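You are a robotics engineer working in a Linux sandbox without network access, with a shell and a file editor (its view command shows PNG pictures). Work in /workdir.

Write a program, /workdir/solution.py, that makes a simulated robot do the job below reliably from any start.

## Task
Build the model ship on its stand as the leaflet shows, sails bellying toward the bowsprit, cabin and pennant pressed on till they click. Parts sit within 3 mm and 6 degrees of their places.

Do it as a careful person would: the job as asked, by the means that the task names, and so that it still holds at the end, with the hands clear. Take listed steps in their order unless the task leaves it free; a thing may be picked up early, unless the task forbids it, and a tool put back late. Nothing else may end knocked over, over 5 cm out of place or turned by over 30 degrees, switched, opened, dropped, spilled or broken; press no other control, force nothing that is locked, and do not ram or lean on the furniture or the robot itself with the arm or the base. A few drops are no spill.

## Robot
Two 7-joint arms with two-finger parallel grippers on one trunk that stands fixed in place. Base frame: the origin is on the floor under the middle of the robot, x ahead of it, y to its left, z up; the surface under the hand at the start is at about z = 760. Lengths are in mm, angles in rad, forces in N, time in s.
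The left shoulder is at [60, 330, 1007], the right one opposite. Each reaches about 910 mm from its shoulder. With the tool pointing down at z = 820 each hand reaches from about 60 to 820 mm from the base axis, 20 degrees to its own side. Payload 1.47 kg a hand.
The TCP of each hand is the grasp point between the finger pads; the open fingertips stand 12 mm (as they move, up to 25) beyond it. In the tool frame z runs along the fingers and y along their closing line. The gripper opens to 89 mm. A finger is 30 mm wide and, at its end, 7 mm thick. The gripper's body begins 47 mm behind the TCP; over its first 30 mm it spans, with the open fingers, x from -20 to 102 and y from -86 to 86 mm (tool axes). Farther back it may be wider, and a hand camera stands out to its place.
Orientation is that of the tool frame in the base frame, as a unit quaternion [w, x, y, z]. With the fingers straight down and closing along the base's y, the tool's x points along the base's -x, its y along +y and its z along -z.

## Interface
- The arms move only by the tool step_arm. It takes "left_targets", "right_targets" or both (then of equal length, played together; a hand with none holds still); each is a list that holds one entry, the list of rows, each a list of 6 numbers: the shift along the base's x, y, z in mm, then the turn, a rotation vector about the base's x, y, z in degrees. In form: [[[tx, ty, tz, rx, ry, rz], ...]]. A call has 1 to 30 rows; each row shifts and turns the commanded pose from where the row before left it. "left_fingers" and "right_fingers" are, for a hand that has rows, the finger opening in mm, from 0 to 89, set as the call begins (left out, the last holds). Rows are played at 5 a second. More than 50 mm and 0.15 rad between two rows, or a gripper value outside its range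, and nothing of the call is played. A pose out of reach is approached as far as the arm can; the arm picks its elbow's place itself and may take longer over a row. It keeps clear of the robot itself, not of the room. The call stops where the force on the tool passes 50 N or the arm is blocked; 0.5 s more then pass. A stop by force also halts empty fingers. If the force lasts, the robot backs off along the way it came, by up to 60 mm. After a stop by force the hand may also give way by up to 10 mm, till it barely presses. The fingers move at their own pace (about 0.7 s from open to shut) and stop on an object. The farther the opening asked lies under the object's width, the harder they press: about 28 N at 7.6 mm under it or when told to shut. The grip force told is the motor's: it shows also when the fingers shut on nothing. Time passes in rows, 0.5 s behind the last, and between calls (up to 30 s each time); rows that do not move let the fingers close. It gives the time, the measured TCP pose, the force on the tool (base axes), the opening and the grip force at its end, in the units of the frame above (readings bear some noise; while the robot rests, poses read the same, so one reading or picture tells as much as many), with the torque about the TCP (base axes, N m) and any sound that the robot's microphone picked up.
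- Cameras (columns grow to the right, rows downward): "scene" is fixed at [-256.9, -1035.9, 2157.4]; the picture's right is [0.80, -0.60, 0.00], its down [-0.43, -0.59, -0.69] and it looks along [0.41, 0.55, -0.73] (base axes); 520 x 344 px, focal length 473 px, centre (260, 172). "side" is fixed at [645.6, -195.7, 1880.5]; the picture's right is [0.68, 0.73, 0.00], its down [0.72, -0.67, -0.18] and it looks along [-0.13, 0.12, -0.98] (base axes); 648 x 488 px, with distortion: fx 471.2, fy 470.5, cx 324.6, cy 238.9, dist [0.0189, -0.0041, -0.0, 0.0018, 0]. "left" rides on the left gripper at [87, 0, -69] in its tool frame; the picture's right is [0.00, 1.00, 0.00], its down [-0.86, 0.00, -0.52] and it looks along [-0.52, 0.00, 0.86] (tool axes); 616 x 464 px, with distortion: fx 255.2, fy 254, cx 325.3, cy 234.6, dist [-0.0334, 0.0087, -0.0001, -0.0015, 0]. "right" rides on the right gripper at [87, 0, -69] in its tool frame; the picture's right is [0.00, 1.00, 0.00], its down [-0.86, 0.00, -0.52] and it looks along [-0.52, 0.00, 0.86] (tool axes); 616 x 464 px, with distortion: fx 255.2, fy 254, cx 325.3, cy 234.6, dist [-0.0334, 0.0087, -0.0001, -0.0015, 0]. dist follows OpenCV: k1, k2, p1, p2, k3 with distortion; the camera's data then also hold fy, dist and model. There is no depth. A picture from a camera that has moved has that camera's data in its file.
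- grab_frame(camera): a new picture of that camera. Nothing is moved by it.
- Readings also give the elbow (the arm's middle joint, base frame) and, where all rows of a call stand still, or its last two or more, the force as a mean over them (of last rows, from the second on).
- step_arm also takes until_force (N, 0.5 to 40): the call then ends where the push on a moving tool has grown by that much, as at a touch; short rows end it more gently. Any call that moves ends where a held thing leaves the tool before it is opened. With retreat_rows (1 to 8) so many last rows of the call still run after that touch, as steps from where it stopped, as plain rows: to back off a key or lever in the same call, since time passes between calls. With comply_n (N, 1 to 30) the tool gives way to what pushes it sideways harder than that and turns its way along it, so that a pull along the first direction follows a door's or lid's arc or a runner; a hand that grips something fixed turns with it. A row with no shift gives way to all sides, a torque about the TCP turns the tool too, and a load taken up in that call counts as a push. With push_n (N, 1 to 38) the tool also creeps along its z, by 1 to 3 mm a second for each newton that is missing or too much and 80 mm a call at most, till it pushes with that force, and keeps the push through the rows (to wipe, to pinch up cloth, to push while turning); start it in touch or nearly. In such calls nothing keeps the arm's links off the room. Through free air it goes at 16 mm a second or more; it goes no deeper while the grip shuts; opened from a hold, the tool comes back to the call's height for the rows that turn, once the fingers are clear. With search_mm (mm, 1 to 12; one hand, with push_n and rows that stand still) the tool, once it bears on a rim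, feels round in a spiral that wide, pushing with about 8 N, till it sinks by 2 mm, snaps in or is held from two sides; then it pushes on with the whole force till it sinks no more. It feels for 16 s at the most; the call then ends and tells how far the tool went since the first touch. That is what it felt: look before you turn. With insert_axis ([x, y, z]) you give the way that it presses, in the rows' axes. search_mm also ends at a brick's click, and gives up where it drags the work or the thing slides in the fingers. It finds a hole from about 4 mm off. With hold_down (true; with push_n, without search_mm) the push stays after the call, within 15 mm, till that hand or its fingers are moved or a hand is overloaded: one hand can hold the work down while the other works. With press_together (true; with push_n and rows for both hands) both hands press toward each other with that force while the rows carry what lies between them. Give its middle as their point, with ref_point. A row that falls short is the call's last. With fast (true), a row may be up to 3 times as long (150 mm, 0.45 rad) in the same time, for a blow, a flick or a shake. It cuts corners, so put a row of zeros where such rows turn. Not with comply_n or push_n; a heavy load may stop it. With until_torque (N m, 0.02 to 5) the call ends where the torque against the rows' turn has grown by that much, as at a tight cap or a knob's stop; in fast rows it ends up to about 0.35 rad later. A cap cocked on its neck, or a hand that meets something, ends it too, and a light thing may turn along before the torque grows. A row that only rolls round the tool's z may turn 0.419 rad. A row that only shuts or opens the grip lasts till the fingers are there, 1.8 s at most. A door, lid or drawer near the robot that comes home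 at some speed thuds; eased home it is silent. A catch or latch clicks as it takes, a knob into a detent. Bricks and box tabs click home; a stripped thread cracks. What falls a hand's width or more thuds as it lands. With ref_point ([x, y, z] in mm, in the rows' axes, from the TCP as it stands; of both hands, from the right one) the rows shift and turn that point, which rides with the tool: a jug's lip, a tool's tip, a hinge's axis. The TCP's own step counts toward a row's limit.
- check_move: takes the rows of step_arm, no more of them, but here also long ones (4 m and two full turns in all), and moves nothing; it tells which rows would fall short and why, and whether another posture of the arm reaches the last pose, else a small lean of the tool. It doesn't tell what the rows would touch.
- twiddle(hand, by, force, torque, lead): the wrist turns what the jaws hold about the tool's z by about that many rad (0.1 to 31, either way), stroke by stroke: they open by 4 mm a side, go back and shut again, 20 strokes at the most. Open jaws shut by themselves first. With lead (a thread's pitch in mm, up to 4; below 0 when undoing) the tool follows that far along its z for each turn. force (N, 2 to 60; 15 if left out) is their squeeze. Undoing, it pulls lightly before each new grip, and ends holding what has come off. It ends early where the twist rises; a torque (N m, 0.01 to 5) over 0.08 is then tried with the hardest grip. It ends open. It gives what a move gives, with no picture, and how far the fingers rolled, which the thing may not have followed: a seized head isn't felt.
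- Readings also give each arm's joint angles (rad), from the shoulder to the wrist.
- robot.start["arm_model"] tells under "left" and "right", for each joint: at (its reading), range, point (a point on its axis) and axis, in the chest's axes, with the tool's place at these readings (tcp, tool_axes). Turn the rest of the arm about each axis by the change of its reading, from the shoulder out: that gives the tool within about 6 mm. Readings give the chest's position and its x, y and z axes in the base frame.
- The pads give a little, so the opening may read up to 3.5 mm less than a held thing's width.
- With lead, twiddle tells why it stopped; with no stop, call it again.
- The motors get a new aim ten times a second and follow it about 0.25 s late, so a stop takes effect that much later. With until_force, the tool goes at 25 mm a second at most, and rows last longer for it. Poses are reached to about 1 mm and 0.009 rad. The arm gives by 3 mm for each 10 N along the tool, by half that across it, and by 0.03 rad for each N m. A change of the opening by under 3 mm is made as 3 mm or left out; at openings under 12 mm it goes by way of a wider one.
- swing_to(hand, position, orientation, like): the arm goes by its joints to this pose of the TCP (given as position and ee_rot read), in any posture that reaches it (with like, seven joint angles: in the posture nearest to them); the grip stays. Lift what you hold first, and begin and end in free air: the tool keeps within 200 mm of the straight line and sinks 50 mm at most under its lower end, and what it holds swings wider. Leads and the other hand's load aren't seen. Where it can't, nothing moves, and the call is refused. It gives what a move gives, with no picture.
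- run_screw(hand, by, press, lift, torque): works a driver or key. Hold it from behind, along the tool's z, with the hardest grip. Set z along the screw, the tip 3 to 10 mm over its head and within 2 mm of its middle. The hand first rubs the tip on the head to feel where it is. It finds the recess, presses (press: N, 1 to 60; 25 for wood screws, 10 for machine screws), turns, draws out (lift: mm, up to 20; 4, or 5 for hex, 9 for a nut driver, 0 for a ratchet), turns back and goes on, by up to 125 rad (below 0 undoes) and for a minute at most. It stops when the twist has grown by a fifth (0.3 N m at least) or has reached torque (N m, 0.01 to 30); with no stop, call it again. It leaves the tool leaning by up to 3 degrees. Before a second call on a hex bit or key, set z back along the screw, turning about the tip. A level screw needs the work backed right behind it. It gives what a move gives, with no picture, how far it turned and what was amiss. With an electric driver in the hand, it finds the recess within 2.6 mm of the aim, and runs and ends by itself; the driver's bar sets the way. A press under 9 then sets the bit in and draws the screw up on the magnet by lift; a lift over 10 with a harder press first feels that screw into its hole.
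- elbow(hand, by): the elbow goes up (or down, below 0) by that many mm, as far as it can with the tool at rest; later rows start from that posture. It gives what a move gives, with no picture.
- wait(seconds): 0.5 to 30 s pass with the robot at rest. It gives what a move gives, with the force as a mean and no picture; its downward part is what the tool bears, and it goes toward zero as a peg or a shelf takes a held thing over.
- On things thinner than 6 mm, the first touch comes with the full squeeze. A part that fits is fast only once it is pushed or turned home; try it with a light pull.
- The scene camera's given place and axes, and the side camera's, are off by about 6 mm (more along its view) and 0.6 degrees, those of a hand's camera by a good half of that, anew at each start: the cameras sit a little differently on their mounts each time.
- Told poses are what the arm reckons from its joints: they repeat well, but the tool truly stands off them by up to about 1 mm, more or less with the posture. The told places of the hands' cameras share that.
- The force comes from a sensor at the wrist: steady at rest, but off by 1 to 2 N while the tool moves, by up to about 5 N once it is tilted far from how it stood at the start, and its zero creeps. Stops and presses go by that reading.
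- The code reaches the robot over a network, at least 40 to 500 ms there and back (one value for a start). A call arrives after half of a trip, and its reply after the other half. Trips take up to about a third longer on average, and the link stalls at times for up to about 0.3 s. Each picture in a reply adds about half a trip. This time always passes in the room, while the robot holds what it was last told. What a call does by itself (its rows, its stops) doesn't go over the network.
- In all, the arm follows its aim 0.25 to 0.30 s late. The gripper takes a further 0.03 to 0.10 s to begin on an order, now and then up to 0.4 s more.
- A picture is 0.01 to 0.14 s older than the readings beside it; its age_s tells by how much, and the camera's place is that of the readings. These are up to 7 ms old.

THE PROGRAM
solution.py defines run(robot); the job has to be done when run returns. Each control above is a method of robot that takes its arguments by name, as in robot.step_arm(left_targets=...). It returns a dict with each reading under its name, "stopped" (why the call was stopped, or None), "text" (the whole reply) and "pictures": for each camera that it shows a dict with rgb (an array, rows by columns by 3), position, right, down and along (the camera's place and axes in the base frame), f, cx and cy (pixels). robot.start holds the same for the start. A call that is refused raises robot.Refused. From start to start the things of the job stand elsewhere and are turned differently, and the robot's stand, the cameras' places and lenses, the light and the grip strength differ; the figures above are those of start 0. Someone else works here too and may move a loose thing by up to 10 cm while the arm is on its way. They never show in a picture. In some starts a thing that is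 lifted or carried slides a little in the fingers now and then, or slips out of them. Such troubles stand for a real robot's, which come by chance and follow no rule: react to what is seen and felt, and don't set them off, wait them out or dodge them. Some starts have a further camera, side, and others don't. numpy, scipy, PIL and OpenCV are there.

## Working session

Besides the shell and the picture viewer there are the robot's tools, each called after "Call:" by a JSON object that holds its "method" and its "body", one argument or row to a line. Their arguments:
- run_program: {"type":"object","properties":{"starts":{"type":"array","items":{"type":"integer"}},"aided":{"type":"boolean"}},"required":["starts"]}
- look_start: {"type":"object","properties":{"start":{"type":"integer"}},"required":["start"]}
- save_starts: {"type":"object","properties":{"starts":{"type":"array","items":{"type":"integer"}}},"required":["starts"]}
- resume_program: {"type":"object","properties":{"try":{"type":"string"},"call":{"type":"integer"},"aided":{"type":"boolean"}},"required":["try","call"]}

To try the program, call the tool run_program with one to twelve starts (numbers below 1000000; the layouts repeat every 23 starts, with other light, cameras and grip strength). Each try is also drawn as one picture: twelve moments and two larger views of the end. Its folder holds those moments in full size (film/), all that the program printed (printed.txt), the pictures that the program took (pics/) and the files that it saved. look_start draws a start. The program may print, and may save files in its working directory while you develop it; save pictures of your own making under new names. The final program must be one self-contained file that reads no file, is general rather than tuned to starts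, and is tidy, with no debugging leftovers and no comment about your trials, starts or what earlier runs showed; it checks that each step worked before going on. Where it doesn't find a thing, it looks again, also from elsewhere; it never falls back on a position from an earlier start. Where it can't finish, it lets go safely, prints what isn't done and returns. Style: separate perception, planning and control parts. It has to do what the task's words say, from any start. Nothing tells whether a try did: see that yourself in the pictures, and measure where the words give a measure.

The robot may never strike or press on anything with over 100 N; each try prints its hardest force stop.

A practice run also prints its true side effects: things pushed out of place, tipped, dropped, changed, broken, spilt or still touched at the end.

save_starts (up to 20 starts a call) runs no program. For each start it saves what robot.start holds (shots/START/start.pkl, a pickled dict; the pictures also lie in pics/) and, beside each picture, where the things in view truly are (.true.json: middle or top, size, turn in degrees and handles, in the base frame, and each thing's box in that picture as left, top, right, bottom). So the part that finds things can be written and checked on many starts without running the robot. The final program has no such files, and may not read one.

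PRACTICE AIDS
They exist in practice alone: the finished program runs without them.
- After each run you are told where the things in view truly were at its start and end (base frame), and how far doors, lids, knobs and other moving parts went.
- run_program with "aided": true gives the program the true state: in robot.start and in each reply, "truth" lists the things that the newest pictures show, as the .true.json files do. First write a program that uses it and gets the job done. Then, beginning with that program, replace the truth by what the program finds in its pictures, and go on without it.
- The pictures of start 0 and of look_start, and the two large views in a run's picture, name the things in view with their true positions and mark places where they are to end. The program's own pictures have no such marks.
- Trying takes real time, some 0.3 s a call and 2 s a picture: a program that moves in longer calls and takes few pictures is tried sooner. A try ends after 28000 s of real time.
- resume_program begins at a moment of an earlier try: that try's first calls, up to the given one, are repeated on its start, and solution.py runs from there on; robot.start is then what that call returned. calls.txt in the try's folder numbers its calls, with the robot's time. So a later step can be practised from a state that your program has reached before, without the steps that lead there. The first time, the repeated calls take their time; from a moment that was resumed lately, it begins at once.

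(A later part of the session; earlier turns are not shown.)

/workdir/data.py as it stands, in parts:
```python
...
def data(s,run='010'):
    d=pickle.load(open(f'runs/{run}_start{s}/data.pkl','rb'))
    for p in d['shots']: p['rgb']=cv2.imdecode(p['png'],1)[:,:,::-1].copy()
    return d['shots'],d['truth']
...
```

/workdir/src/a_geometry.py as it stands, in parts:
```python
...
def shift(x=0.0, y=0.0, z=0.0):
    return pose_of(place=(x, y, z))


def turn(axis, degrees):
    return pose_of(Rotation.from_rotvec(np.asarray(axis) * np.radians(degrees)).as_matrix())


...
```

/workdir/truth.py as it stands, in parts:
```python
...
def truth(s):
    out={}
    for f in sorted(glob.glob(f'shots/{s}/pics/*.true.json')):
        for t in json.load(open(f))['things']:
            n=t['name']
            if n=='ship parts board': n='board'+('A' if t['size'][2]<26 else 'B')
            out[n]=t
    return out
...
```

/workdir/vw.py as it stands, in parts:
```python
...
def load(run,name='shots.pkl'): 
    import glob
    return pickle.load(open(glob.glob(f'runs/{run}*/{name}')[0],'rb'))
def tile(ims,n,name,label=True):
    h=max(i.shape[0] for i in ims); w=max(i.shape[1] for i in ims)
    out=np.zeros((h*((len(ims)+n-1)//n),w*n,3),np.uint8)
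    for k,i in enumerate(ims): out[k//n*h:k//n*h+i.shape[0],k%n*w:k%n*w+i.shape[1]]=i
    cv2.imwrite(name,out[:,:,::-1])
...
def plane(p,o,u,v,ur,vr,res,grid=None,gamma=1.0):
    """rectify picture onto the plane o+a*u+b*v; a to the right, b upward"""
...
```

```bash
cd /workdir; cat lib.py kin.py data.py t3.py; cat dev_base.py
```

```text
import glob as _g, os as _os
for _f in sorted(_g.glob('/workdir/src/*.py')): exec(compile(open(_f).read(),_f,'exec'))
import pickle,time
from vw import tile
np.set_printoptions(precision=2,suppress=True,linewidth=170)
def qpose(p): return pose_of(p[1],p[0])
def mkviews(S,cams=None):
    cams=cams or {h:Camera(h) for h in HANDS}
    V=[View(cams[s['cam']],s,{h:qpose(s[h+'_pose']) for h in HANDS},{h:s[h+'_w'] for h in HANDS}) for s in S]
    return V,cams
def overlay(view,bodies,z=3,box=None,scenery=(),outl=None,txt=None,size=None,draw=True,gamma=0.8,hands=False):
    present=list(bodies)+list(scenery)+hands_in(view)
    if hands: bodies=list(bodies)+[b for b in present[-2:] if b.hand==view.hand]
    O=[Outline(view,b,[o for o in present if o is not b],spacing=2.0) for b in bodies]
    for o in O: o.match(2)
    if box is None:
        px=np.vstack([view.pixels(carry(b.seen_from(view),b.shape.corners)) for b in bodies[:1]]); px=np.clip(px,0,view.size)
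        box=np.r_[px.min(0)-8,px.max(0)+8]
    x0,y0,x1,y1=box
    if size:
        z=min(size[0]/(x1-x0),size[1]/(y1-y0)); cx,cy=(x0+x1)/2,(y0+y1)/2; x0,x1=cx-size[0]/z/2,cx+size[0]/z/2; y0,y1=cy-size[1]/z/2,cy+size[1]/z/2
    M=np.array([[-z,0,z*x1],[0,-z,z*y1]],float)
    im=cv2.warpAffine(view.image,M,(int(round((x1-x0)*z)),int(round((y1-y0)*z))),flags=cv2.INTER_CUBIC)
    im=(255*(im.clip(0,255)/255)**gamma).astype(np.uint8)
    if draw:
      for o in O:
        if not len(o.points): continue
        px=view.pixels(carry(o.body.seen_from(view),o.points)); q=px@M[:,:2].T+M[:,2]
        for p,a in zip(q,o.agreement()): cv2.circle(im,(int(p[0]*8),int(p[1]*8)),8,(0,255,0) if a>0.4 else (255,0,255),-1,cv2.LINE_AA,3)
    if txt is not None: cv2.putText(im,str(txt),(4,18),0,0.55,(0,255,255),2)
    return im
def tpose(t,name):
    "upright pose from truth"
    sh=SHAPES[name]; return shift(*t['centre'])@turn(Z,t['yaw'])@shift(*-sh.centre)
TN={'stand':'ship stand','hull':'ship hull','cabin':'stern cabin','bowsprit':'bowsprit','pennant':'pennant cap','tall mast':'tall mast','middle mast':'middle mast','short mast':'short mast'}
def quality(O,body=None):
    a=np.concatenate([o.agreement() for o in O if body is None or o.body is body]+[[]]); return (round(a.mean(),2) if len(a) else 0),len(a)
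import numpy as np
from scipy.spatial.transform import Rotation as Rot
def skew(a): return np.array([[0,-a[2],a[1]],[a[2],0,-a[0]],[-a[1],a[0],0]])
class Kin:
    def __init__(s,start,h):
        m=start['arm_model'][h]; c=np.array(start['chest position']); A=np.array(start['chest axes']).T
        s.at=np.array(m['at']); s.lo,s.hi=np.array(m['range']).T
        s.pt=np.array(m['point'])@A.T+c; s.ax=np.array(m['axis'])@A.T; s.ax/=np.linalg.norm(s.ax,axis=1)[:,None]
        s.tcp=A@np.array(m['tcp'])+c; s.R=A@np.array(m['tool_axes']).T
        s.K=[skew(a) for a in s.ax]; s.K2=[k@k for k in s.K]; s.sign=np.sign(s.ax[0][2])
    def fk(s,q):
        q=np.atleast_2d(q); n=len(q); R=np.tile(np.eye(3),(n,1,1)); t=np.zeros((n,3)); P=np.empty((n,7,3));A=np.empty((n,7,3))
        d=q-s.at; sn=np.sin(d); cs=1-np.cos(d)
        for i in range(7):
            P[:,i]=R@s.pt[i]+t; A[:,i]=R@s.ax[i]
            R=R@(np.eye(3)+sn[:,i,None,None]*s.K[i]+cs[:,i,None,None]*s.K2[i]); t=P[:,i]-R@s.pt[i]
        return R@s.tcp+t,R@s.R,P,A
    def solve(s,p,R,q,iters=40,pull=0.15):
        q=np.array(q,float); lo,hi=s.lo+0.12,s.hi-0.12; lo[3]=0.55
        for it in range(iters):
            t,Rq,P,A=s.fk(q)
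            e=np.c_[(p-t)/300,Rot.from_matrix(R@Rq.transpose(0,2,1)).as_rotvec()]
            J=np.concatenate([np.cross(A,t[:,None]-P)/300,A],2).transpose(0,2,1)
            Jp=J.transpose(0,2,1)@np.linalg.inv(J@J.transpose(0,2,1)+np.eye(6)*(0.003 if it<iters-8 else 1e-4))
            g=-s.grad(q)*(pull if it<iters-8 else 0)
            dq=(Jp@(e-(J@g[...,None])[...,0])[...,None])[...,0]+g
            dq*=np.minimum(1,0.5/(abs(dq).max(1,keepdims=True)+1e-9)); q=np.clip(q+dq,lo,hi)
        t,Rq,P,A=s.fk(q)
        ok=(np.linalg.norm(p-t,axis=1)<1)&(Rot.from_matrix(R@Rq.transpose(0,2,1)).magnitude()<0.01)
        return q,ok
    W=np.array([0.3,0.1,1,0,0.1,0,0])
    def over(s,q): return np.maximum(q-(s.hi-0.6),0)+np.minimum(q-(s.lo+0.6),0)
    def grad(s,q): return s.W*q+8*s.over(q)
    def cost(s,q): return (s.W*q*q+8*s.over(q)**2).sum(-1)
    def ik(s,p,R):
        az=np.arctan2(p[1]-s.pt[0][1],p[0]-s.pt[0][0])*s.sign
        seeds=np.array([[az,0.3,0,1.5,a,b,c] for a,b in((0,1.2),(1.3,1.2),(-1.3,1.2),(0,-0.6)) for c in(-2.4,-0.8,0.8,2.4)])
        q,ok=s.solve(np.array(p,float),R,seeds); q=q[ok]
        return q[np.argsort(s.cost(q))]
import pickle,cv2,numpy as np,glob
STARTS=[1,2,4,6,7,11,13,16,17,20]
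def data(s,run='010'):
    d=pickle.load(open(f'runs/{run}_start{s}/data.pkl','rb'))
    for p in d['shots']: p['rgb']=cv2.imdecode(p['png'],1)[:,:,::-1].copy()
    return d['shots'],d['truth']
def anydata(s):
    if s==0:
        from vw import load; from truth import truth
        return load('004'),truth(0)
    return data(s)
from lib import *
from data import *
import sys
from multiprocessing import Pool
region=((330,-750),(850,600))
def one(s):
    S,T=data(s); V,C=mkviews(S); L=pickle.load(open(f'v/label{s}.pkl','rb')); out=[]
    SV=[v for v,x in zip(V,S) if x['tag']=='survey']; known=[]
    for h in HANDS:
        vs=[v for v in SV if v.hand==h]; C[h].balance(vs); c0=C[h].certainty; calibrate_on_fingers(C[h],vs)
        if len(sys.argv)>1: out.append('%s %s sd %s'%(h,(C[h].error-L['err'][h])*[1,1,1,100,100,100],np.sqrt(np.diag(np.linalg.inv(C[h].certainty)))*[1,1,1,100,100,100]))
    if len(sys.argv)>1: return out
    for n in('stand','hull','tall mast','middle mast','short mast','cabin','bowsprit','pennant'):
        c=search(SV,n,HABITS[n],region,known); res=[]
        for P,sc in c:
            b=Body(SHAPES[n],P); up=n in('stand','hull')
            vs=[v for v in SV if v.covers(v.pixels(carry(b.seen_from(v),b.shape.centre)),0)]
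            O=fit(vs,{b:Slack((6,6,1 if up else 6),(0.2,0.2,6) if up else 10)},known,spans=(6,4,3,2))
            q=quality(O); res.append((q[0]*q[1]**0.3,b,sc,q))
        res.sort(key=lambda r:-r[0]); known.append(Body(SHAPES[n],L['poses'][n]))
        def err(b):
            d,a=gap_between(b.pose@shift(*b.shape.centre),L['poses'][n]@shift(*b.shape.centre)); return d,min(a,180-a) if n=='cabin' else a
        d,a=err(res[0][1])
        if d>5 or a>10:
            P=L['poses'][n]; b0=Body(SHAPES[n],P); st=Probes(SHAPES[n]).score(P[None,:3,:3],P[None,:3,3],SV,[colour_evidence(v,known[:-1],HABITS[n].patch) for v in SV],120)[0]
            out.append('%d %s true s%.2f q%.2f: '%(s,n[:6],st,quality(fit(SV,{b0:Slack(2,2)},known[:-1],spans=(3,2)))[0])+' | '.join('d%.0f/%.0f s%.2f q%.2f'%(*err(b),sc,q[0]) for _,b,sc,q in res[:3]))
    return out
if __name__=='__main__':
    for o in Pool(2).map(one,STARTS): 
        for l in o: print(l)
import numpy as np, pickle, cv2
from scipy.spatial.transform import Rotation as Rot
def q2R(q): return Rot.from_quat([q[1],q[2],q[3],q[0]]).as_matrix()
def R2q(R):
    q=Rot.from_matrix(R).as_quat(); return [float(q[3]),float(q[0]),float(q[1]),float(q[2])]
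def rot(axis,deg):
    a=np.array(axis,float); return Rot.from_rotvec(a/np.linalg.norm(a)*np.radians(deg)).as_matrix()
DOWN=np.diag([-1.,1,-1])
X,Y,Z=np.eye(3)
CAM=np.array([87.,0,-69]); CAMA=np.array([-0.517,0,0.856])
class Dev:
    def __init__(s,robot):
        s.r=robot; s.last=dict(robot.start); s.shots=[]
    def upd(s,r):
        s.last.update(r); return r
    def pose(s,h): return np.array(s.last[h+'_position'],float), q2R(s.last[h+'_ee_rot'])
    def rows(s,h,p,R,step=45,ang=8):
        p0,R0=s.pose(h); d=np.array(p)-p0; rv=np.degrees(Rot.from_matrix(R@R0.T).as_rotvec())
        n=int(max(1,np.ceil(np.linalg.norm(d)/step),np.ceil(np.linalg.norm(rv)/ang)))
        return [[float(x) for x in np.r_[d,rv]/n]]*n
    def move(s,h,p,R,fingers=None,step=45,ang=8,**kw):
        rows=s.rows(h,p,R,step,ang)
        while rows:
            a={h+'_targets':[rows[:30]]}; rows=rows[30:]
            if fingers is not None: a[h+'_fingers']=fingers
            r=s.upd(s.r.step_arm(**a,**kw))
        p1,R1=s.pose(h)
        print('move',h,np.round(p,1),'err',np.round(p1-p,1),np.round(np.degrees(Rot.from_matrix(R1@R.T).as_rotvec()),1),r['stopped'],'F',r.get(h+'_force'),'w',r.get(h+'_gripper_width'),'J',r.get(h+'_joint angles'),list(r.get('pictures',{})),'t',r['time'])
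        return r
    def shot(s,h,tag=''):
        r=s.r.grab_frame(camera=h); pic=dict(r['pictures'][h]); pic['tag']=tag; pic['cam']=h
        for a in('left','right'): pic[a+'_pose']=s.pose(a); pic[a+'_w']=s.last[a+'_gripper_width']
        pic['truth']=r.get('truth')
        s.shots.append(pic); return pic
    def save(s,name='shots.pkl'): pickle.dump(s.shots,open(name,'wb'))
def look_pose(target,dist,az,el):
    """camera at dist from target, looking along azimuth az, el degrees under the horizon"""
    R=rot(Z,az)@rot(Y,el-58.9)@DOWN
    a=R@CAMA; c=np.array(target)-a*dist
    return c-R@CAM,R
class Dev2(Dev):
    def __init__(s,robot):
        super().__init__(robot); s.K={h:Kin(robot.start,h) for h in('left','right')}
    def swing(s,h,p,R):
        qs=s.K[h].ik(p,R)
        if not len(qs): print('NO IK',h,p); return None
        q0=np.array(s.last[h+'_joint angles']); q=qs[np.argmin(s.K[h].cost(qs)+0.03*((qs-q0)**2).sum(1))]
        try: r=s.upd(s.r.swing_to(hand=h,position=list(map(float,p)),orientation=R2q(R),like=list(map(float,q))))
        except s.r.Refused as e: print('REFUSED',h,p,e); return None
        print('swing',h,np.round(p,1),'err',np.round(s.pose(h)[0]-p,1),r['stopped'],'want',q.round(2),'got',r[h+'_joint angles'],'t',r['time']); return r
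    def grip(s,h,w):
        r=s.upd(s.r.step_arm(**{h+'_targets':[[[0]*6]],h+'_fingers':w})); print('grip',h,w,r[h+'_gripper_width'],r[h+'_gripper_force'],r[h+'_force'],r['stopped']); return r
    def feel(s,h,tag=''):
        r=s.upd(s.r.wait(seconds=0.6)); print('feel',tag,r[h+'_position'],r[h+'_mean force'],r[h+'_wrist_torque'],r[h+'_gripper_width'],[v for k,v in r.items() if 'sound' in k or 'hear' in k]); return r
```

View /workdir/start0/pics/000_scene.png

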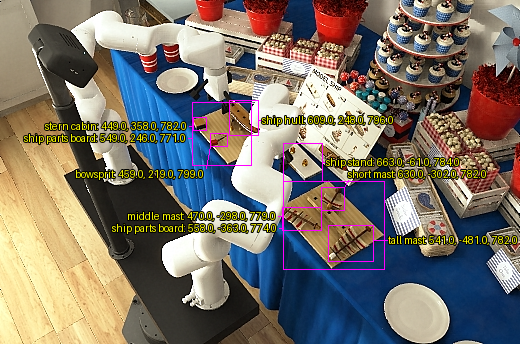

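```bash
cd /workdir; cat truth.py vw.py; ls shots/0 shots/0/pics; python3 -c "
import json;d=json.load(open('shots/0/pics/000_scene.true.json'));print(json.dumps(d)[:3500])"; ls v | head -80; cat solution.py | tail -50
```

```text
import json,glob,pickle,numpy as np
def truth(s):
    out={}
    for f in sorted(glob.glob(f'shots/{s}/pics/*.true.json')):
        for t in json.load(open(f))['things']:
            n=t['name']
            if n=='ship parts board': n='board'+('A' if t['size'][2]<26 else 'B')
            out[n]=t
    return out
if __name__=='__main__':
  for s in range(23):
    T=truth(s)
    d=pickle.load(open(f'shots/{s}/start.pkl','rb'))
    print('---',s,list(d['pictures']),d['left_position'],d['right_position'],d['chest position'])
    for n in sorted(T):
        t=T[n]; print('   %-14s'%n,t['centre'],t['size'],t['yaw'],t['tilt'],t['foot_top_z'], {k:v for k,v in t.items() if k not in('name','centre','size','yaw','tilt','foot_top_z','box')} or '')
import pickle,cv2,numpy as np
def load(run,name='shots.pkl'): 
    import glob
    return pickle.load(open(glob.glob(f'runs/{run}*/{name}')[0],'rb'))
def tile(ims,n,name,label=True):
    h=max(i.shape[0] for i in ims); w=max(i.shape[1] for i in ims)
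    out=np.zeros((h*((len(ims)+n-1)//n),w*n,3),np.uint8)
    for k,i in enumerate(ims): out[k//n*h:k//n*h+i.shape[0],k%n*w:k%n*w+i.shape[1]]=i
    cv2.imwrite(name,out[:,:,::-1])
def crop(s,cx,cy,w,h,z,txt=None,flip=True,gamma=1.0):
    im=s['rgb'] if isinstance(s,dict) else s
    M=np.array([[z,0,-z*(cx-w/2)],[0,z,-z*(cy-h/2)]],float)
    o=cv2.warpAffine(im,M,(int(w*z),int(h*z)),flags=cv2.INTER_CUBIC)
    if gamma!=1: o=(255*(o/255.)**gamma).astype(np.uint8)
    if flip: o=o[::-1,::-1].copy()
    if txt is not None: cv2.putText(o,str(txt),(5,22),0,0.7,(0,255,0),2)
    return o
def proj(p,P):
    d=np.atleast_2d(P)-p['position']; z=d@p['along']; x=d@p['right']/z; y=d@p['down']/z
    if 'dist' in p:
        k1,k2,p1,p2,k3=p['dist']; r2=x*x+y*y; f=1+r2*(k1+r2*(k2+r2*k3))
        x,y=x*f+2*p1*x*y+p2*(r2+2*x*x),y*f+p1*(r2+2*y*y)+2*p2*x*y
    return np.c_[p['cx']+p['f']*x,p['cy']+p.get('fy',p['f'])*y]
def ortho(p,x0,x1,y0,y1,z,res=1.0):
    xs=np.arange(x1,x0,-res); ys=np.arange(y1,y0,-res)
    Y,X=np.meshgrid(ys,xs); uv=proj(p,np.c_[X.ravel(),Y.ravel(),np.full(X.size,z)]).astype(np.float32)
    return cv2.remap(p['rgb'],uv[:,0].reshape(X.shape),uv[:,1].reshape(X.shape),cv2.INTER_CUBIC)
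def plane(p,o,u,v,ur,vr,res,grid=None,gamma=1.0):
    """rectify picture onto the plane o+a*u+b*v; a to the right, b upward"""
    a=np.arange(ur[0],ur[1],res); b=np.arange(vr[1],vr[0],-res); A,B=np.meshgrid(a,b)
    uv=proj(p,np.array(o)+A.reshape(-1,1)*np.array(u)+B.reshape(-1,1)*np.array(v)).astype(np.float32)
    im=cv2.remap(p['rgb'],uv[:,0].reshape(A.shape),uv[:,1].reshape(A.shape),cv2.INTER_CUBIC)
    if gamma!=1: im=(255*(im/255.)**gamma).astype(np.uint8)
    if grid:
        ov=im.copy()
        for g in np.arange(np.ceil(ur[0]/grid)*grid,ur[1],grid):
            x=int(round((g-ur[0])/res)); cv2.line(ov,(x,0),(x,im.shape[0]),(0,255,0),1)
        for g in np.arange(np.ceil(vr[0]/grid)*grid,vr[1],grid):
            y=int(round((vr[1]-g)/res)); cv2.line(ov,(0,y),(im.shape[1],y),(0,255,0),1)
        im=cv2.addWeighted(im,0.7,ov,0.3,0)
        for g in np.arange(np.ceil(ur[0]/grid)*grid,ur[1],grid): cv2.putText(im,'%g'%g,(int((g-ur[0])/res)+1,12),0,0.38,(255,0,255),1)
        for g in np.arange(np.ceil(vr[0]/grid)*grid,vr[1],grid): cv2.putText(im,'%g'%g,(0,int((vr[1]-g)/res)-1),0,0.38,(255,0,255),1)
    return im
shots/0:
pics
start.pkl

shots/0/pics:
000_left.json
000_left.png
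000_left.true.json
000_right.json
000_right.png
000_right.true.json
000_scene.json
000_scene.png
000_scene.true.json
000_side.json
000_side.png
000_side.true.json
{"time_s": 0.0, "things": [{"name": "ship stand", "centre": [663.0, -61.0, 784.0], "size": [200.0, 85.0, 49.0], "yaw": -94.0, "tilt": 0, "foot_top_z": [760.0, 809.0], "box": [283, 143, 322, 181]}, {"name": "ship hull", "centre": [609.0, 248.0, 796.0], "size": [250.0, 56.0, 54.0], "yaw": -93.0, "tilt": 0, "foot_top_z": [769.0, 823.0], "box": [229, 100, 258, 135]}, {"name": "short mast", "centre": [630.0, -302.0, 782.0], "size": [38.0, 73.0, 130.0], "yaw": -91.0, "tilt": 81, "foot_top_z": [743.0, 821.0], "box": [321, 187, 344, 210]}, {"name": "tall mast", "centre": [541.0, -481.0, 782.0], "size": [41.0, 83.0, 210.0], "yaw": -67.0, "tilt": 93, "foot_top_z": [750.0, 814.0], "box": [328, 225, 373, 261]}, {"name": "middle mast", "centre": [470.0, -298.0, 779.0], "size": [39.0, 78.0, 165.0], "yaw": -162.0, "tilt": 90, "foot_top_z": [740.0, 818.0], "box": [282, 207, 321, 230]}, {"name": "bowsprit", "centre": [459.0, 219.0, 799.0], "size": [72.0, 18.0, 60.0], "yaw": -17.0, "tilt": 0, "foot_top_z": [769.0, 829.0], "box": [210, 133, 227, 146]}, {"name": "stern cabin", "centre": [449.0, 358.0, 782.0], "size": [48.0, 46.0, 26.0], "yaw": 77.0, "tilt": 0, "foot_top_z": [769.0, 795.0], "box": [193, 117, 206, 130]}, {"name": "pennant cap", "centre": [540.0, 247.0, 789.0], "size": [36.0, 15.0, 40.0], "yaw": -135.0, "tilt": 0, "foot_top_z": [769.0, 809.0]}, {"name": "ship parts board", "centre": [549.0, 246.0, 771.0], "size": [310.0, 240.0, 23.0], "yaw": -93.0, "tilt": 0, "foot_top_z": [760.0, 783.0], "box": [192, 102, 251, 165]}, {"name": "ship parts board", "centre": [558.0, -363.0, 774.0], "size": [310.0, 240.0, 29.0], "yaw":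 -93.0, "tilt": 0, "foot_top_z": [760.0, 789.0], "box": [283, 181, 384, 269]}]}
a.png
b.png
b_shapes0.py
colours.pkl
label0.pkl
label1.pkl
label11.pkl
label13.pkl
label16.pkl
label17.pkl
label2.pkl
label20.pkl
label4.pkl
label6.pkl
label7.pkl
leaf0.png
leaf1.png
leaf2.png
leaf3.png
leaf4.png
leaf5.png
leaf6.png
leaf7.png
leaf8.png
leafall.png
o1.txt
o2.txt
poses13.pkl
poses16.pkl
poses2.pkl
poses6.pkl
s0_left.png
s0_right.png
s0_scene.png
s0_side.png
scenes0.png
scenes1.png
    return c-R@CAM,R
class Dev2(Dev):
    def __init__(s,robot):
        super().__init__(robot); s.K={h:Kin(robot.start,h) for h in('left','right')}
    def swing(s,h,p,R):
        qs=s.K[h].ik(p,R)
        if not len(qs): print('NO IK',h,p); return None
        q0=np.array(s.last[h+'_joint angles']); q=qs[np.argmin(s.K[h].cost(qs)+0.03*((qs-q0)**2).sum(1))]
        try: r=s.upd(s.r.swing_to(hand=h,position=list(map(float,p)),orientation=R2q(R),like=list(map(float,q))))
        except s.r.Refused as e: print('REFUSED',h,p,e); return None
        print('swing',h,np.round(p,1),'err',np.round(s.pose(h)[0]-p,1),r['stopped'],'want',q.round(2),'got',r[h+'_joint angles'],'t',r['time']); return r
    def grip(s,h,w):
        r=s.upd(s.r.step_arm(**{h+'_targets':[[[0]*6]],h+'_fingers':w})); print('grip',h,w,r[h+'_gripper_width'],r[h+'_gripper_force'],r[h+'_force'],r['stopped']); return r
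    def feel(s,h,tag=''):
        r=s.upd(s.r.wait(seconds=0.6)); print('feel',tag,r[h+'_position'],r[h+'_mean force'],r[h+'_wrist_torque'],r[h+'_gripper_width'],[v for k,v in r.items() if 'sound' in k or 'hear' in k]); return r

def run(robot):
    import io,contextlib
    d=Dev2(robot)
    T={}
    def note(tr):
        for t in tr or []:
            n=t['name']
            if n=='ship parts board': n='board'+('A' if t['size'][2]<26 else 'B')
            T[n]=t
    note(robot.start.get('truth'))
    def shot(h,tag):
        p=d.shot(h,tag); note(p['truth']); p['truth']=None; p['png']=cv2.imencode('.png',p.pop('rgb')[:,:,::-1])[1]
    log=io.StringIO()
    with contextlib.redirect_stdout(log):
        d.move('right',[420,-380,1040],DOWN)
        for x,y,z in((470,110,1020),(470,340,1020),(610,340,1000),(610,110,1000)):
            d.move('left',[x,y,z],DOWN); shot('left','survey')
        bx=T['boardA']['centre'][0]
        def close(h,n,z=900):
            c=np.array(T[n]['centre'],float); sg=1 if h=='left' else -1
            for k,(dy,yaw) in enumerate(((-40,20),(40,-20))):
                p=np.array([min(c[0]+10,bx+110,700),c[1]+dy,z+15*k]); R=rot(Z,yaw+sg*0)@DOWN
                if sg*p[1]<-60: p[1]=-60*sg
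                d.move(h,p,R); shot(h,n)
        for n in('ship hull','stern cabin','bowsprit','pennant cap'):
            if n in T: close('left',n)
        d.move('left',[470,380,1040],DOWN)
        for x,y,z in((470,-130,1020),(470,-420,1020),(610,-420,1000),(610,-130,1000)):
            d.move('right',[x,y,z],DOWN); shot('right','survey')
        for n in('ship stand','tall mast','middle mast','short mast'):
            if n in T: close('right',n,930)
    open('log.txt','w').write(log.getvalue())
    pickle.dump(dict(shots=d.shots,truth=T),open('data.pkl','wb'))
    print(len(d.shots),sorted(T))
```

View /workdir/v/leafall.png

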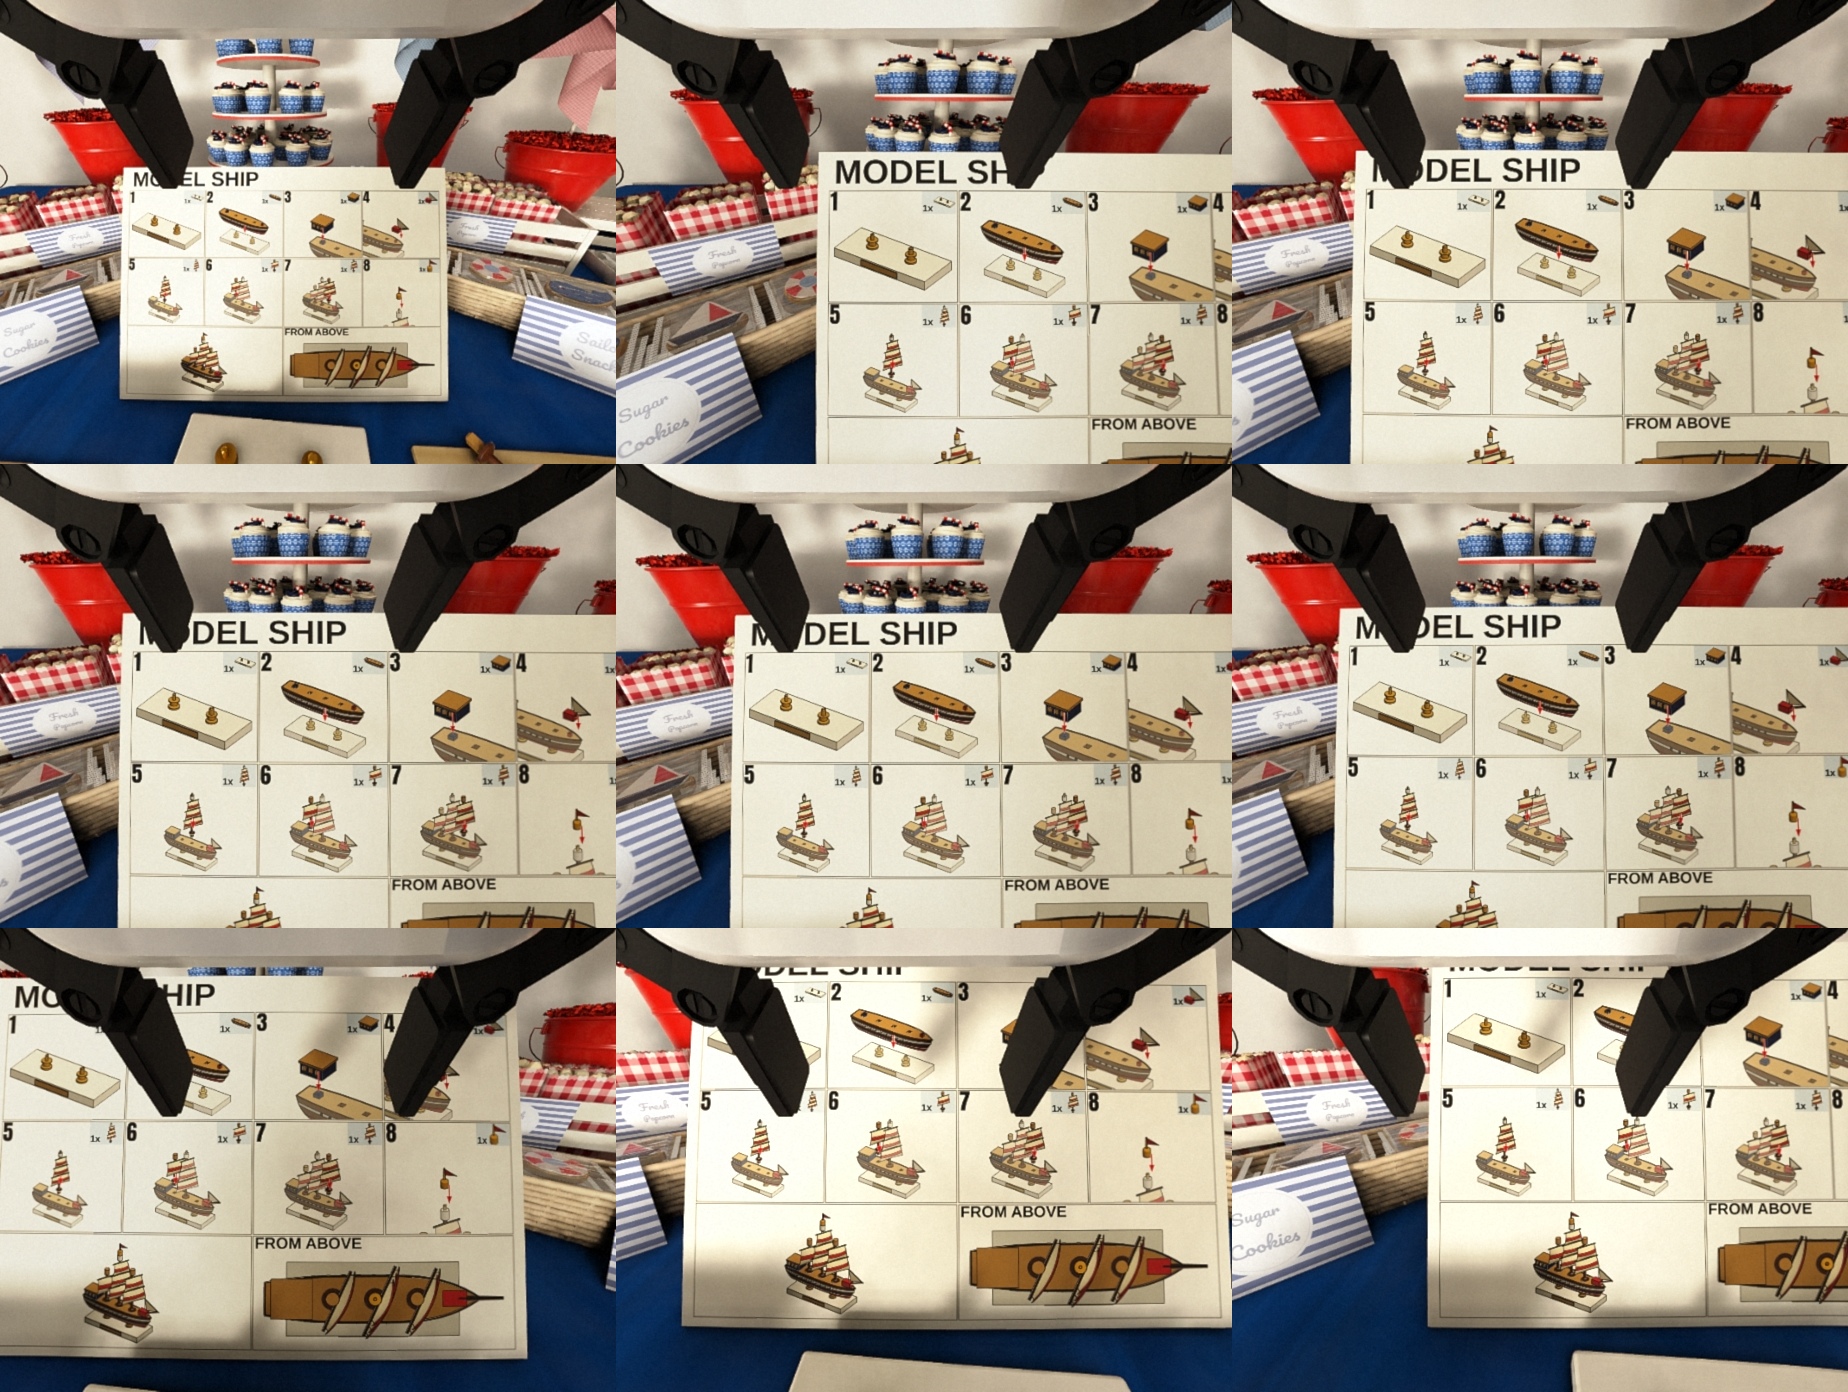

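```bash
cd /workdir; python3 - <<'E'
from truth import truth
for s in range(23):
    T=truth(s)
    print(s,' | '.join('%s %d,%d,%d y%d t%d'%(k,*T[n]['centre'],T[n]['yaw'],T[n]['tilt']) for k,n in (('A','boardA'),('B','boardB'),('st','ship stand'),('hu','ship hull'),('ca','stern cabin'),('bo','bowsprit'),('pe','pennant cap'),('T','tall mast'),('M','middle mast'),('S','short mast')) if n in T))
E
```

```text
0 A 549,246,771 y-93 t0 | B 558,-363,774 y-93 t0 | st 663,-61,784 y-94 t0 | hu 609,248,796 y-93 t0 | ca 449,358,782 y77 t0 | bo 459,219,799 y-17 t0 | pe 540,247,789 y-135 t0 | T 541,-481,782 y-67 t93 | M 470,-298,779 y-162 t90 | S 630,-302,782 y-91 t81
1 A 665,205,771 y-90 t0 | B 652,-442,774 y-96 t0 | st 651,-104,784 y20 t0 | hu 725,210,796 y-90 t0 | ca 546,134,782 y103 t0 | bo 641,91,799 y-32 t0 | pe 787,32,780 y-119 t0 | T 566,-310,779 y-86 t90 | M 722,-436,779 y-15 t90 | S 596,-410,778 y-53 t85
2 A 541,192,771 y-92 t0 | B 557,-410,774 y-89 t0 | st 589,-158,784 y176 t0 | hu 601,195,796 y-92 t0 | ca 474,331,782 y91 t0 | bo 449,55,799 y116 t0 | pe 462,125,789 y124 t0 | T 452,-482,778 y35 t87 | M 526,-383,786 y-121 t94 | S 450,-340,780 y-79 t93
3 A 465,355,771 y-90 t0 | B 463,-297,774 y-88 t0 | st 503,79,784 y27 t0 | hu 525,360,796 y-90 t0 | ca 358,429,782 y-164 t0 | bo 428,205,799 y15 t0 | pe 472,274,789 y90 t0 | T 373,-253,780 y-68 t99 | M 406,-344,784 y-42 t98 | S 426,-142,777 y5 t75
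4 A 659,290,771 y-89 t0 | B 665,-305,774 y-90 t0 | st 647,5,784 y80 t0 | hu 719,296,796 y-89 t0 | ca 649,275,782 y172 t0 | bo 600,174,799 y120 t0 | pe 620,470,765 y171 t90 | T 729,-381,782 y35 t93 | M 759,-199,782 y85 t95 | S 527,-237,772 y-139 t93
5 A 651,196,771 y-94 t0 | B 664,-412,774 y-88 t0 | st 693,-91,784 y30 t0 | hu 711,197,796 y-94 t0 | ca 566,205,782 y135 t0 | bo 625,361,799 y63 t0 | pe 655,229,789 y113 t0 | T 733,-272,777 y-7 t81 | M 646,-560,779 y-79 t90 | S 598,-310,779 y128 t85
6 A 599,184,771 y-95 t0 | B 619,-424,774 y-96 t0 | st 634,-98,784 y-19 t0 | hu 659,184,796 y-95 t0 | ca 488,283,782 y123 t0 | bo 553,55,799 y166 t0 | pe 564,306,789 y35 t0 | T 703,-405,780 y25 t92 | M 498,-281,774 y27 t82 | S 461,-309,776 y-8 t117
7 A 565,205,771 y-90 t0 | B 555,-450,774 y-93 t0 | st 561,-98,784 y-79 t0 | hu 625,210,796 y-90 t0 | ca 486,372,779 y160 t14 | bo 456,95,799 y67 t0 | pe 529,201,789 y76 t0 | T 459,-336,777 y58 t78 | M 563,-664,771 y23 t92 | S 493,-454,779 y143 t85
8 A 615,255,771 y-90 t0 | st 625,-74,784 y34 t0 | hu 675,260,796 y-90 t0 | ca 579,351,782 y-173 t0 | bo 510,116,799 y-10 t0 | pe 544,204,789 y26 t0 | T 505,-260,777 y85 t78 | M 685,-376,784 y111 t98 | S 723,-274,778 y165 t85
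9 A 602,306,771 y-89 t0 | B 595,-341,774 y-89 t0 | st 609,-13,784 y115 t0 | hu 662,311,796 y-89 t0 | ca 565,424,782 y88 t0 | bo 485,408,799 y-89 t0 | pe 571,324,789 y94 t0 | T 667,-447,779 y149 t90 | M 506,-386,779 y-161 t90 | S 526,-223,781 y60 t82
10 A 545,235,771 y-94 t0 | B 558,-353,774 y-89 t0 | st 561,-45,784 y17 t0 | hu 606,237,796 y-94 t0 | ca 541,332,782 y-8 t0 | bo 528,232,799 y-28 t0 | pe 491,83,789 y-47 t0 | T 461,-363,779 y-76 t95 | M 510,-264,782 y-138 t95 | S 637,-428,777 y-123 t76
11 B 665,-455,774 y-90 t0 | st 682,-177,784 y-178 t0 | hu 725,160,796 y-90 t0 | ca 535,301,780 y-35 t14 | bo 639,142,799 y-19 t0 | pe 682,337,765 y163 t90 | T 566,-428,779 y-93 t95 | M 610,-348,779 y16 t90 | S 804,-333,789 y53 t73
12 A 552,325,771 y-93 t0 | B 545,-276,774 y-90 t0 | st 559,59,784 y13 t0 | hu 612,327,796 y-93 t0 | ca 554,477,782 y178 t0 | bo 520,213,799 y-40 t0 | pe 449,335,789 y-8 t0 | T 488,-333,784 y-28 t96 | M 609,-160,779 y-9 t90 | S 506,-119,778 y-103 t86
13 A 615,355,771 y-90 t0 | B 605,-248,774 y-93 t0 | st 659,14,784 y-173 t0 | hu 675,360,796 y-90 t0 | ca 565,501,782 y113 t0 | bo 488,455,799 y123 t0 | pe 578,306,789 y65 t0 | T 689,-7,798 y89 t89 | M 713,-262,778 y126 t102 | S 545,-114,779 y-138 t85
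14 A 665,305,771 y-90 t0 | B 659,-290,774 y-85 t0 | st 648,9,784 y-13 t0 | hu 725,310,796 y-90 t0 | ca 547,166,782 y77 t0 | bo 616,169,799 y-67 t0 | pe 571,295,789 y-42 t0 | T 632,-411,779 y-160 t90 | M 739,-349,779 y-1 t90 | S 719,-143,777 y-74 t78
15 A 648,223,771 y-90 t0 | B 663,-411,774 y-90 t0 | st 700,-75,784 y-82 t0 | hu 708,228,796 y-90 t0 | ca 589,277,782 y105 t0 | bo 543,88,799 y-161 t0 | pe 547,198,789 y-90 t0 | T 678,-566,777 y-176 t81 | M 562,-288,779 y55 t90 | S 760,-279,778 y-156 t84
16 A 565,355,771 y-90 t0 | B 566,-241,774 y-91 t0 | st 577,34,784 y-151 t0 | hu 625,360,796 y-90 t0 | ca 472,520,780 y-123 t14 | bo 461,283,799 y57 t0 | pe 417,349,777 y-88 t90 | T 701,-357,775 y122 t96 | M 482,-338,779 y172 t90 | S 509,-204,779 y121 t85
17 A 605,207,771 y-92 t0 | B 615,-405,774 y-90 t0 | st 620,-110,784 y125 t0 | hu 665,210,796 y-92 t0 | ca 520,114,782 y29 t0 | bo 539,220,799 y-89 t0 | pe 639,17,765 y-1 t90 | T 625,-568,777 y-173 t81 | M 487,-368,772 y60 t78 | S 515,-261,779 y-120 t85
18 A 665,255,771 y-90 t0 | B 665,-355,774 y-90 t0 | st 645,26,784 y170 t0 | hu 725,260,796 y-90 t0 | ca 640,352,782 y64 t0 | bo 605,138,799 y64 t0 | pe 585,253,789 y-110 t0 | T 554,-335,777 y54 t78 | M 746,-351,780 y-70 t83 | S 615,-218,778 y74 t84
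19 st 659,-18,784 y-177 t0 | hu 699,348,796 y-89 t0 | ca 537,461,782 y-96 t0 | bo 556,200,799 y127 t0 | pe 546,346,789 y-73 t0 | T 743,-242,779 y-4 t90 | M 588,-262,779 y14 t90 | S 596,-147,781 y66 t81
20 A 651,214,771 y-89 t0 | B 655,-364,774 y-94 t0 | st 650,-52,784 y146 t0 | hu 711,219,796 y-89 t0 | ca 579,230,782 y93 t0 | bo 549,147,799 y21 t0 | pe 637,175,789 y-123 t0 | T 780,-531,771 y-4 t91 | M 566,-456,779 y32 t90 | S 519,-218,770 y-6 t86
21 A 646,262,771 y-92 t0 | B 658,-352,774 y-86 t0 | st 654,-26,784 y-49 t0 | hu 706,265,796 y-92 t0 | ca 584,415,782 y65 t0 | bo 533,329,799 y172 t0 | pe 648,185,789 y105 t0 | T 564,-257,779 y139 t90 | M 591,-422,779 y-121 t90 | S 731,-285,782 y143 t97
22 A 489,339,771 y-90 t0 | B 486,-296,774 y-90 t0 | st 505,25,784 y15 t0 | hu 549,344,796 y-90 t0 | ca 417,469,782 y12 t0 | bo 474,294,799 y-93 t0 | pe 459,159,770 y9 t90 | T 434,-413,779 y161 t90 | M 389,-180,779 y44 t90 | S 597,-266,777 y-122 t78
```

```bash
cd /workdir; ls runs/003_start0 runs/003_start0/pics | head -40; python3 - <<'E'
import cv2,numpy as np
im=cv2.imread('v/leafall.png')
def cr(x,y,w,h,z): return cv2.resize(im[y-h//2:y+h//2,x-w//2:x+w//2],None,fx=z,fy=z,interpolation=cv2.INTER_CUBIC)
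a=cr(1147,1165,60,80,7); b=cr(825,1255,60,80,7); c=cr(1085,1265,120,80,7)
cv2.imwrite('v/a.png',np.hstack([a,b,c]))
E
```

```text
runs/003_start0:
calls.txt
film
film.png
pics
printed.txt
shots.pkl
solution.py

runs/003_start0/pics:
000_left.json
000_left.png
000_right.json
000_right.png
000_scene.json
000_scene.png
000_side.json
000_side.png
002_right.json
002_right.png
005_left.json
005_left.png
007_left.json
007_left.png
009_left.json
009_left.png
011_left.json
011_left.png
014_left.json
014_left.png
016_left.json
016_left.png
018_left.json
018_left.png
020_left.json
020_left.png
023_left.json
023_left.png
```

View /workdir/v/a.png

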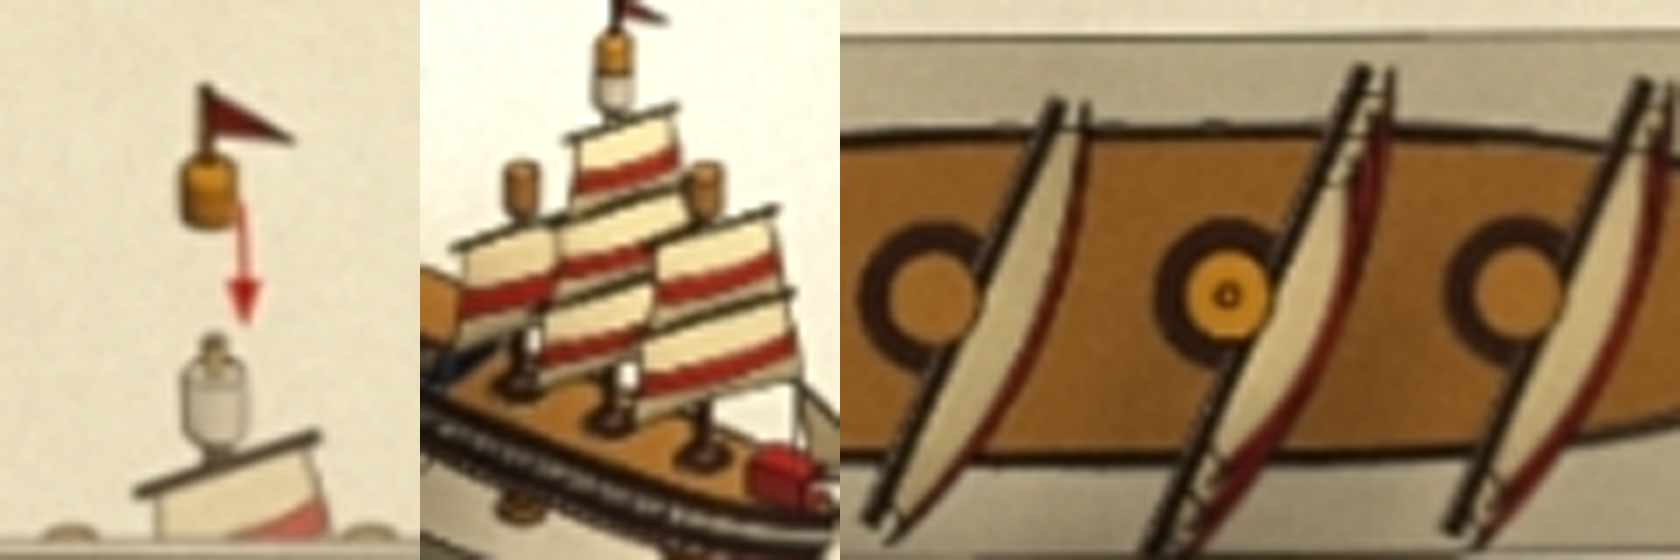

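```bash
cd /workdir
export OMP_NUM_THREADS=1; python3 - <<'E'
from lib import *; from data import *; import vw
ims=[]
for s,(i,j) in ((2,(0,12)),(13,(1,12))):
    S,T=data(s)
    for k,b,z in ((i,'boardA',783),(j,'boardB',789)):
        t=T[b]; P=shift(*t['centre'][:2],z)@turn(Z,t['yaw'])
        ims.append(vw.plane(S[k],P[:3,3],P[:3,0],P[:3,1],(-170,170),(-135,135),0.55,grid=50))
tile(ims,2,'v/a.png')
E
```

```text
(no output)
```

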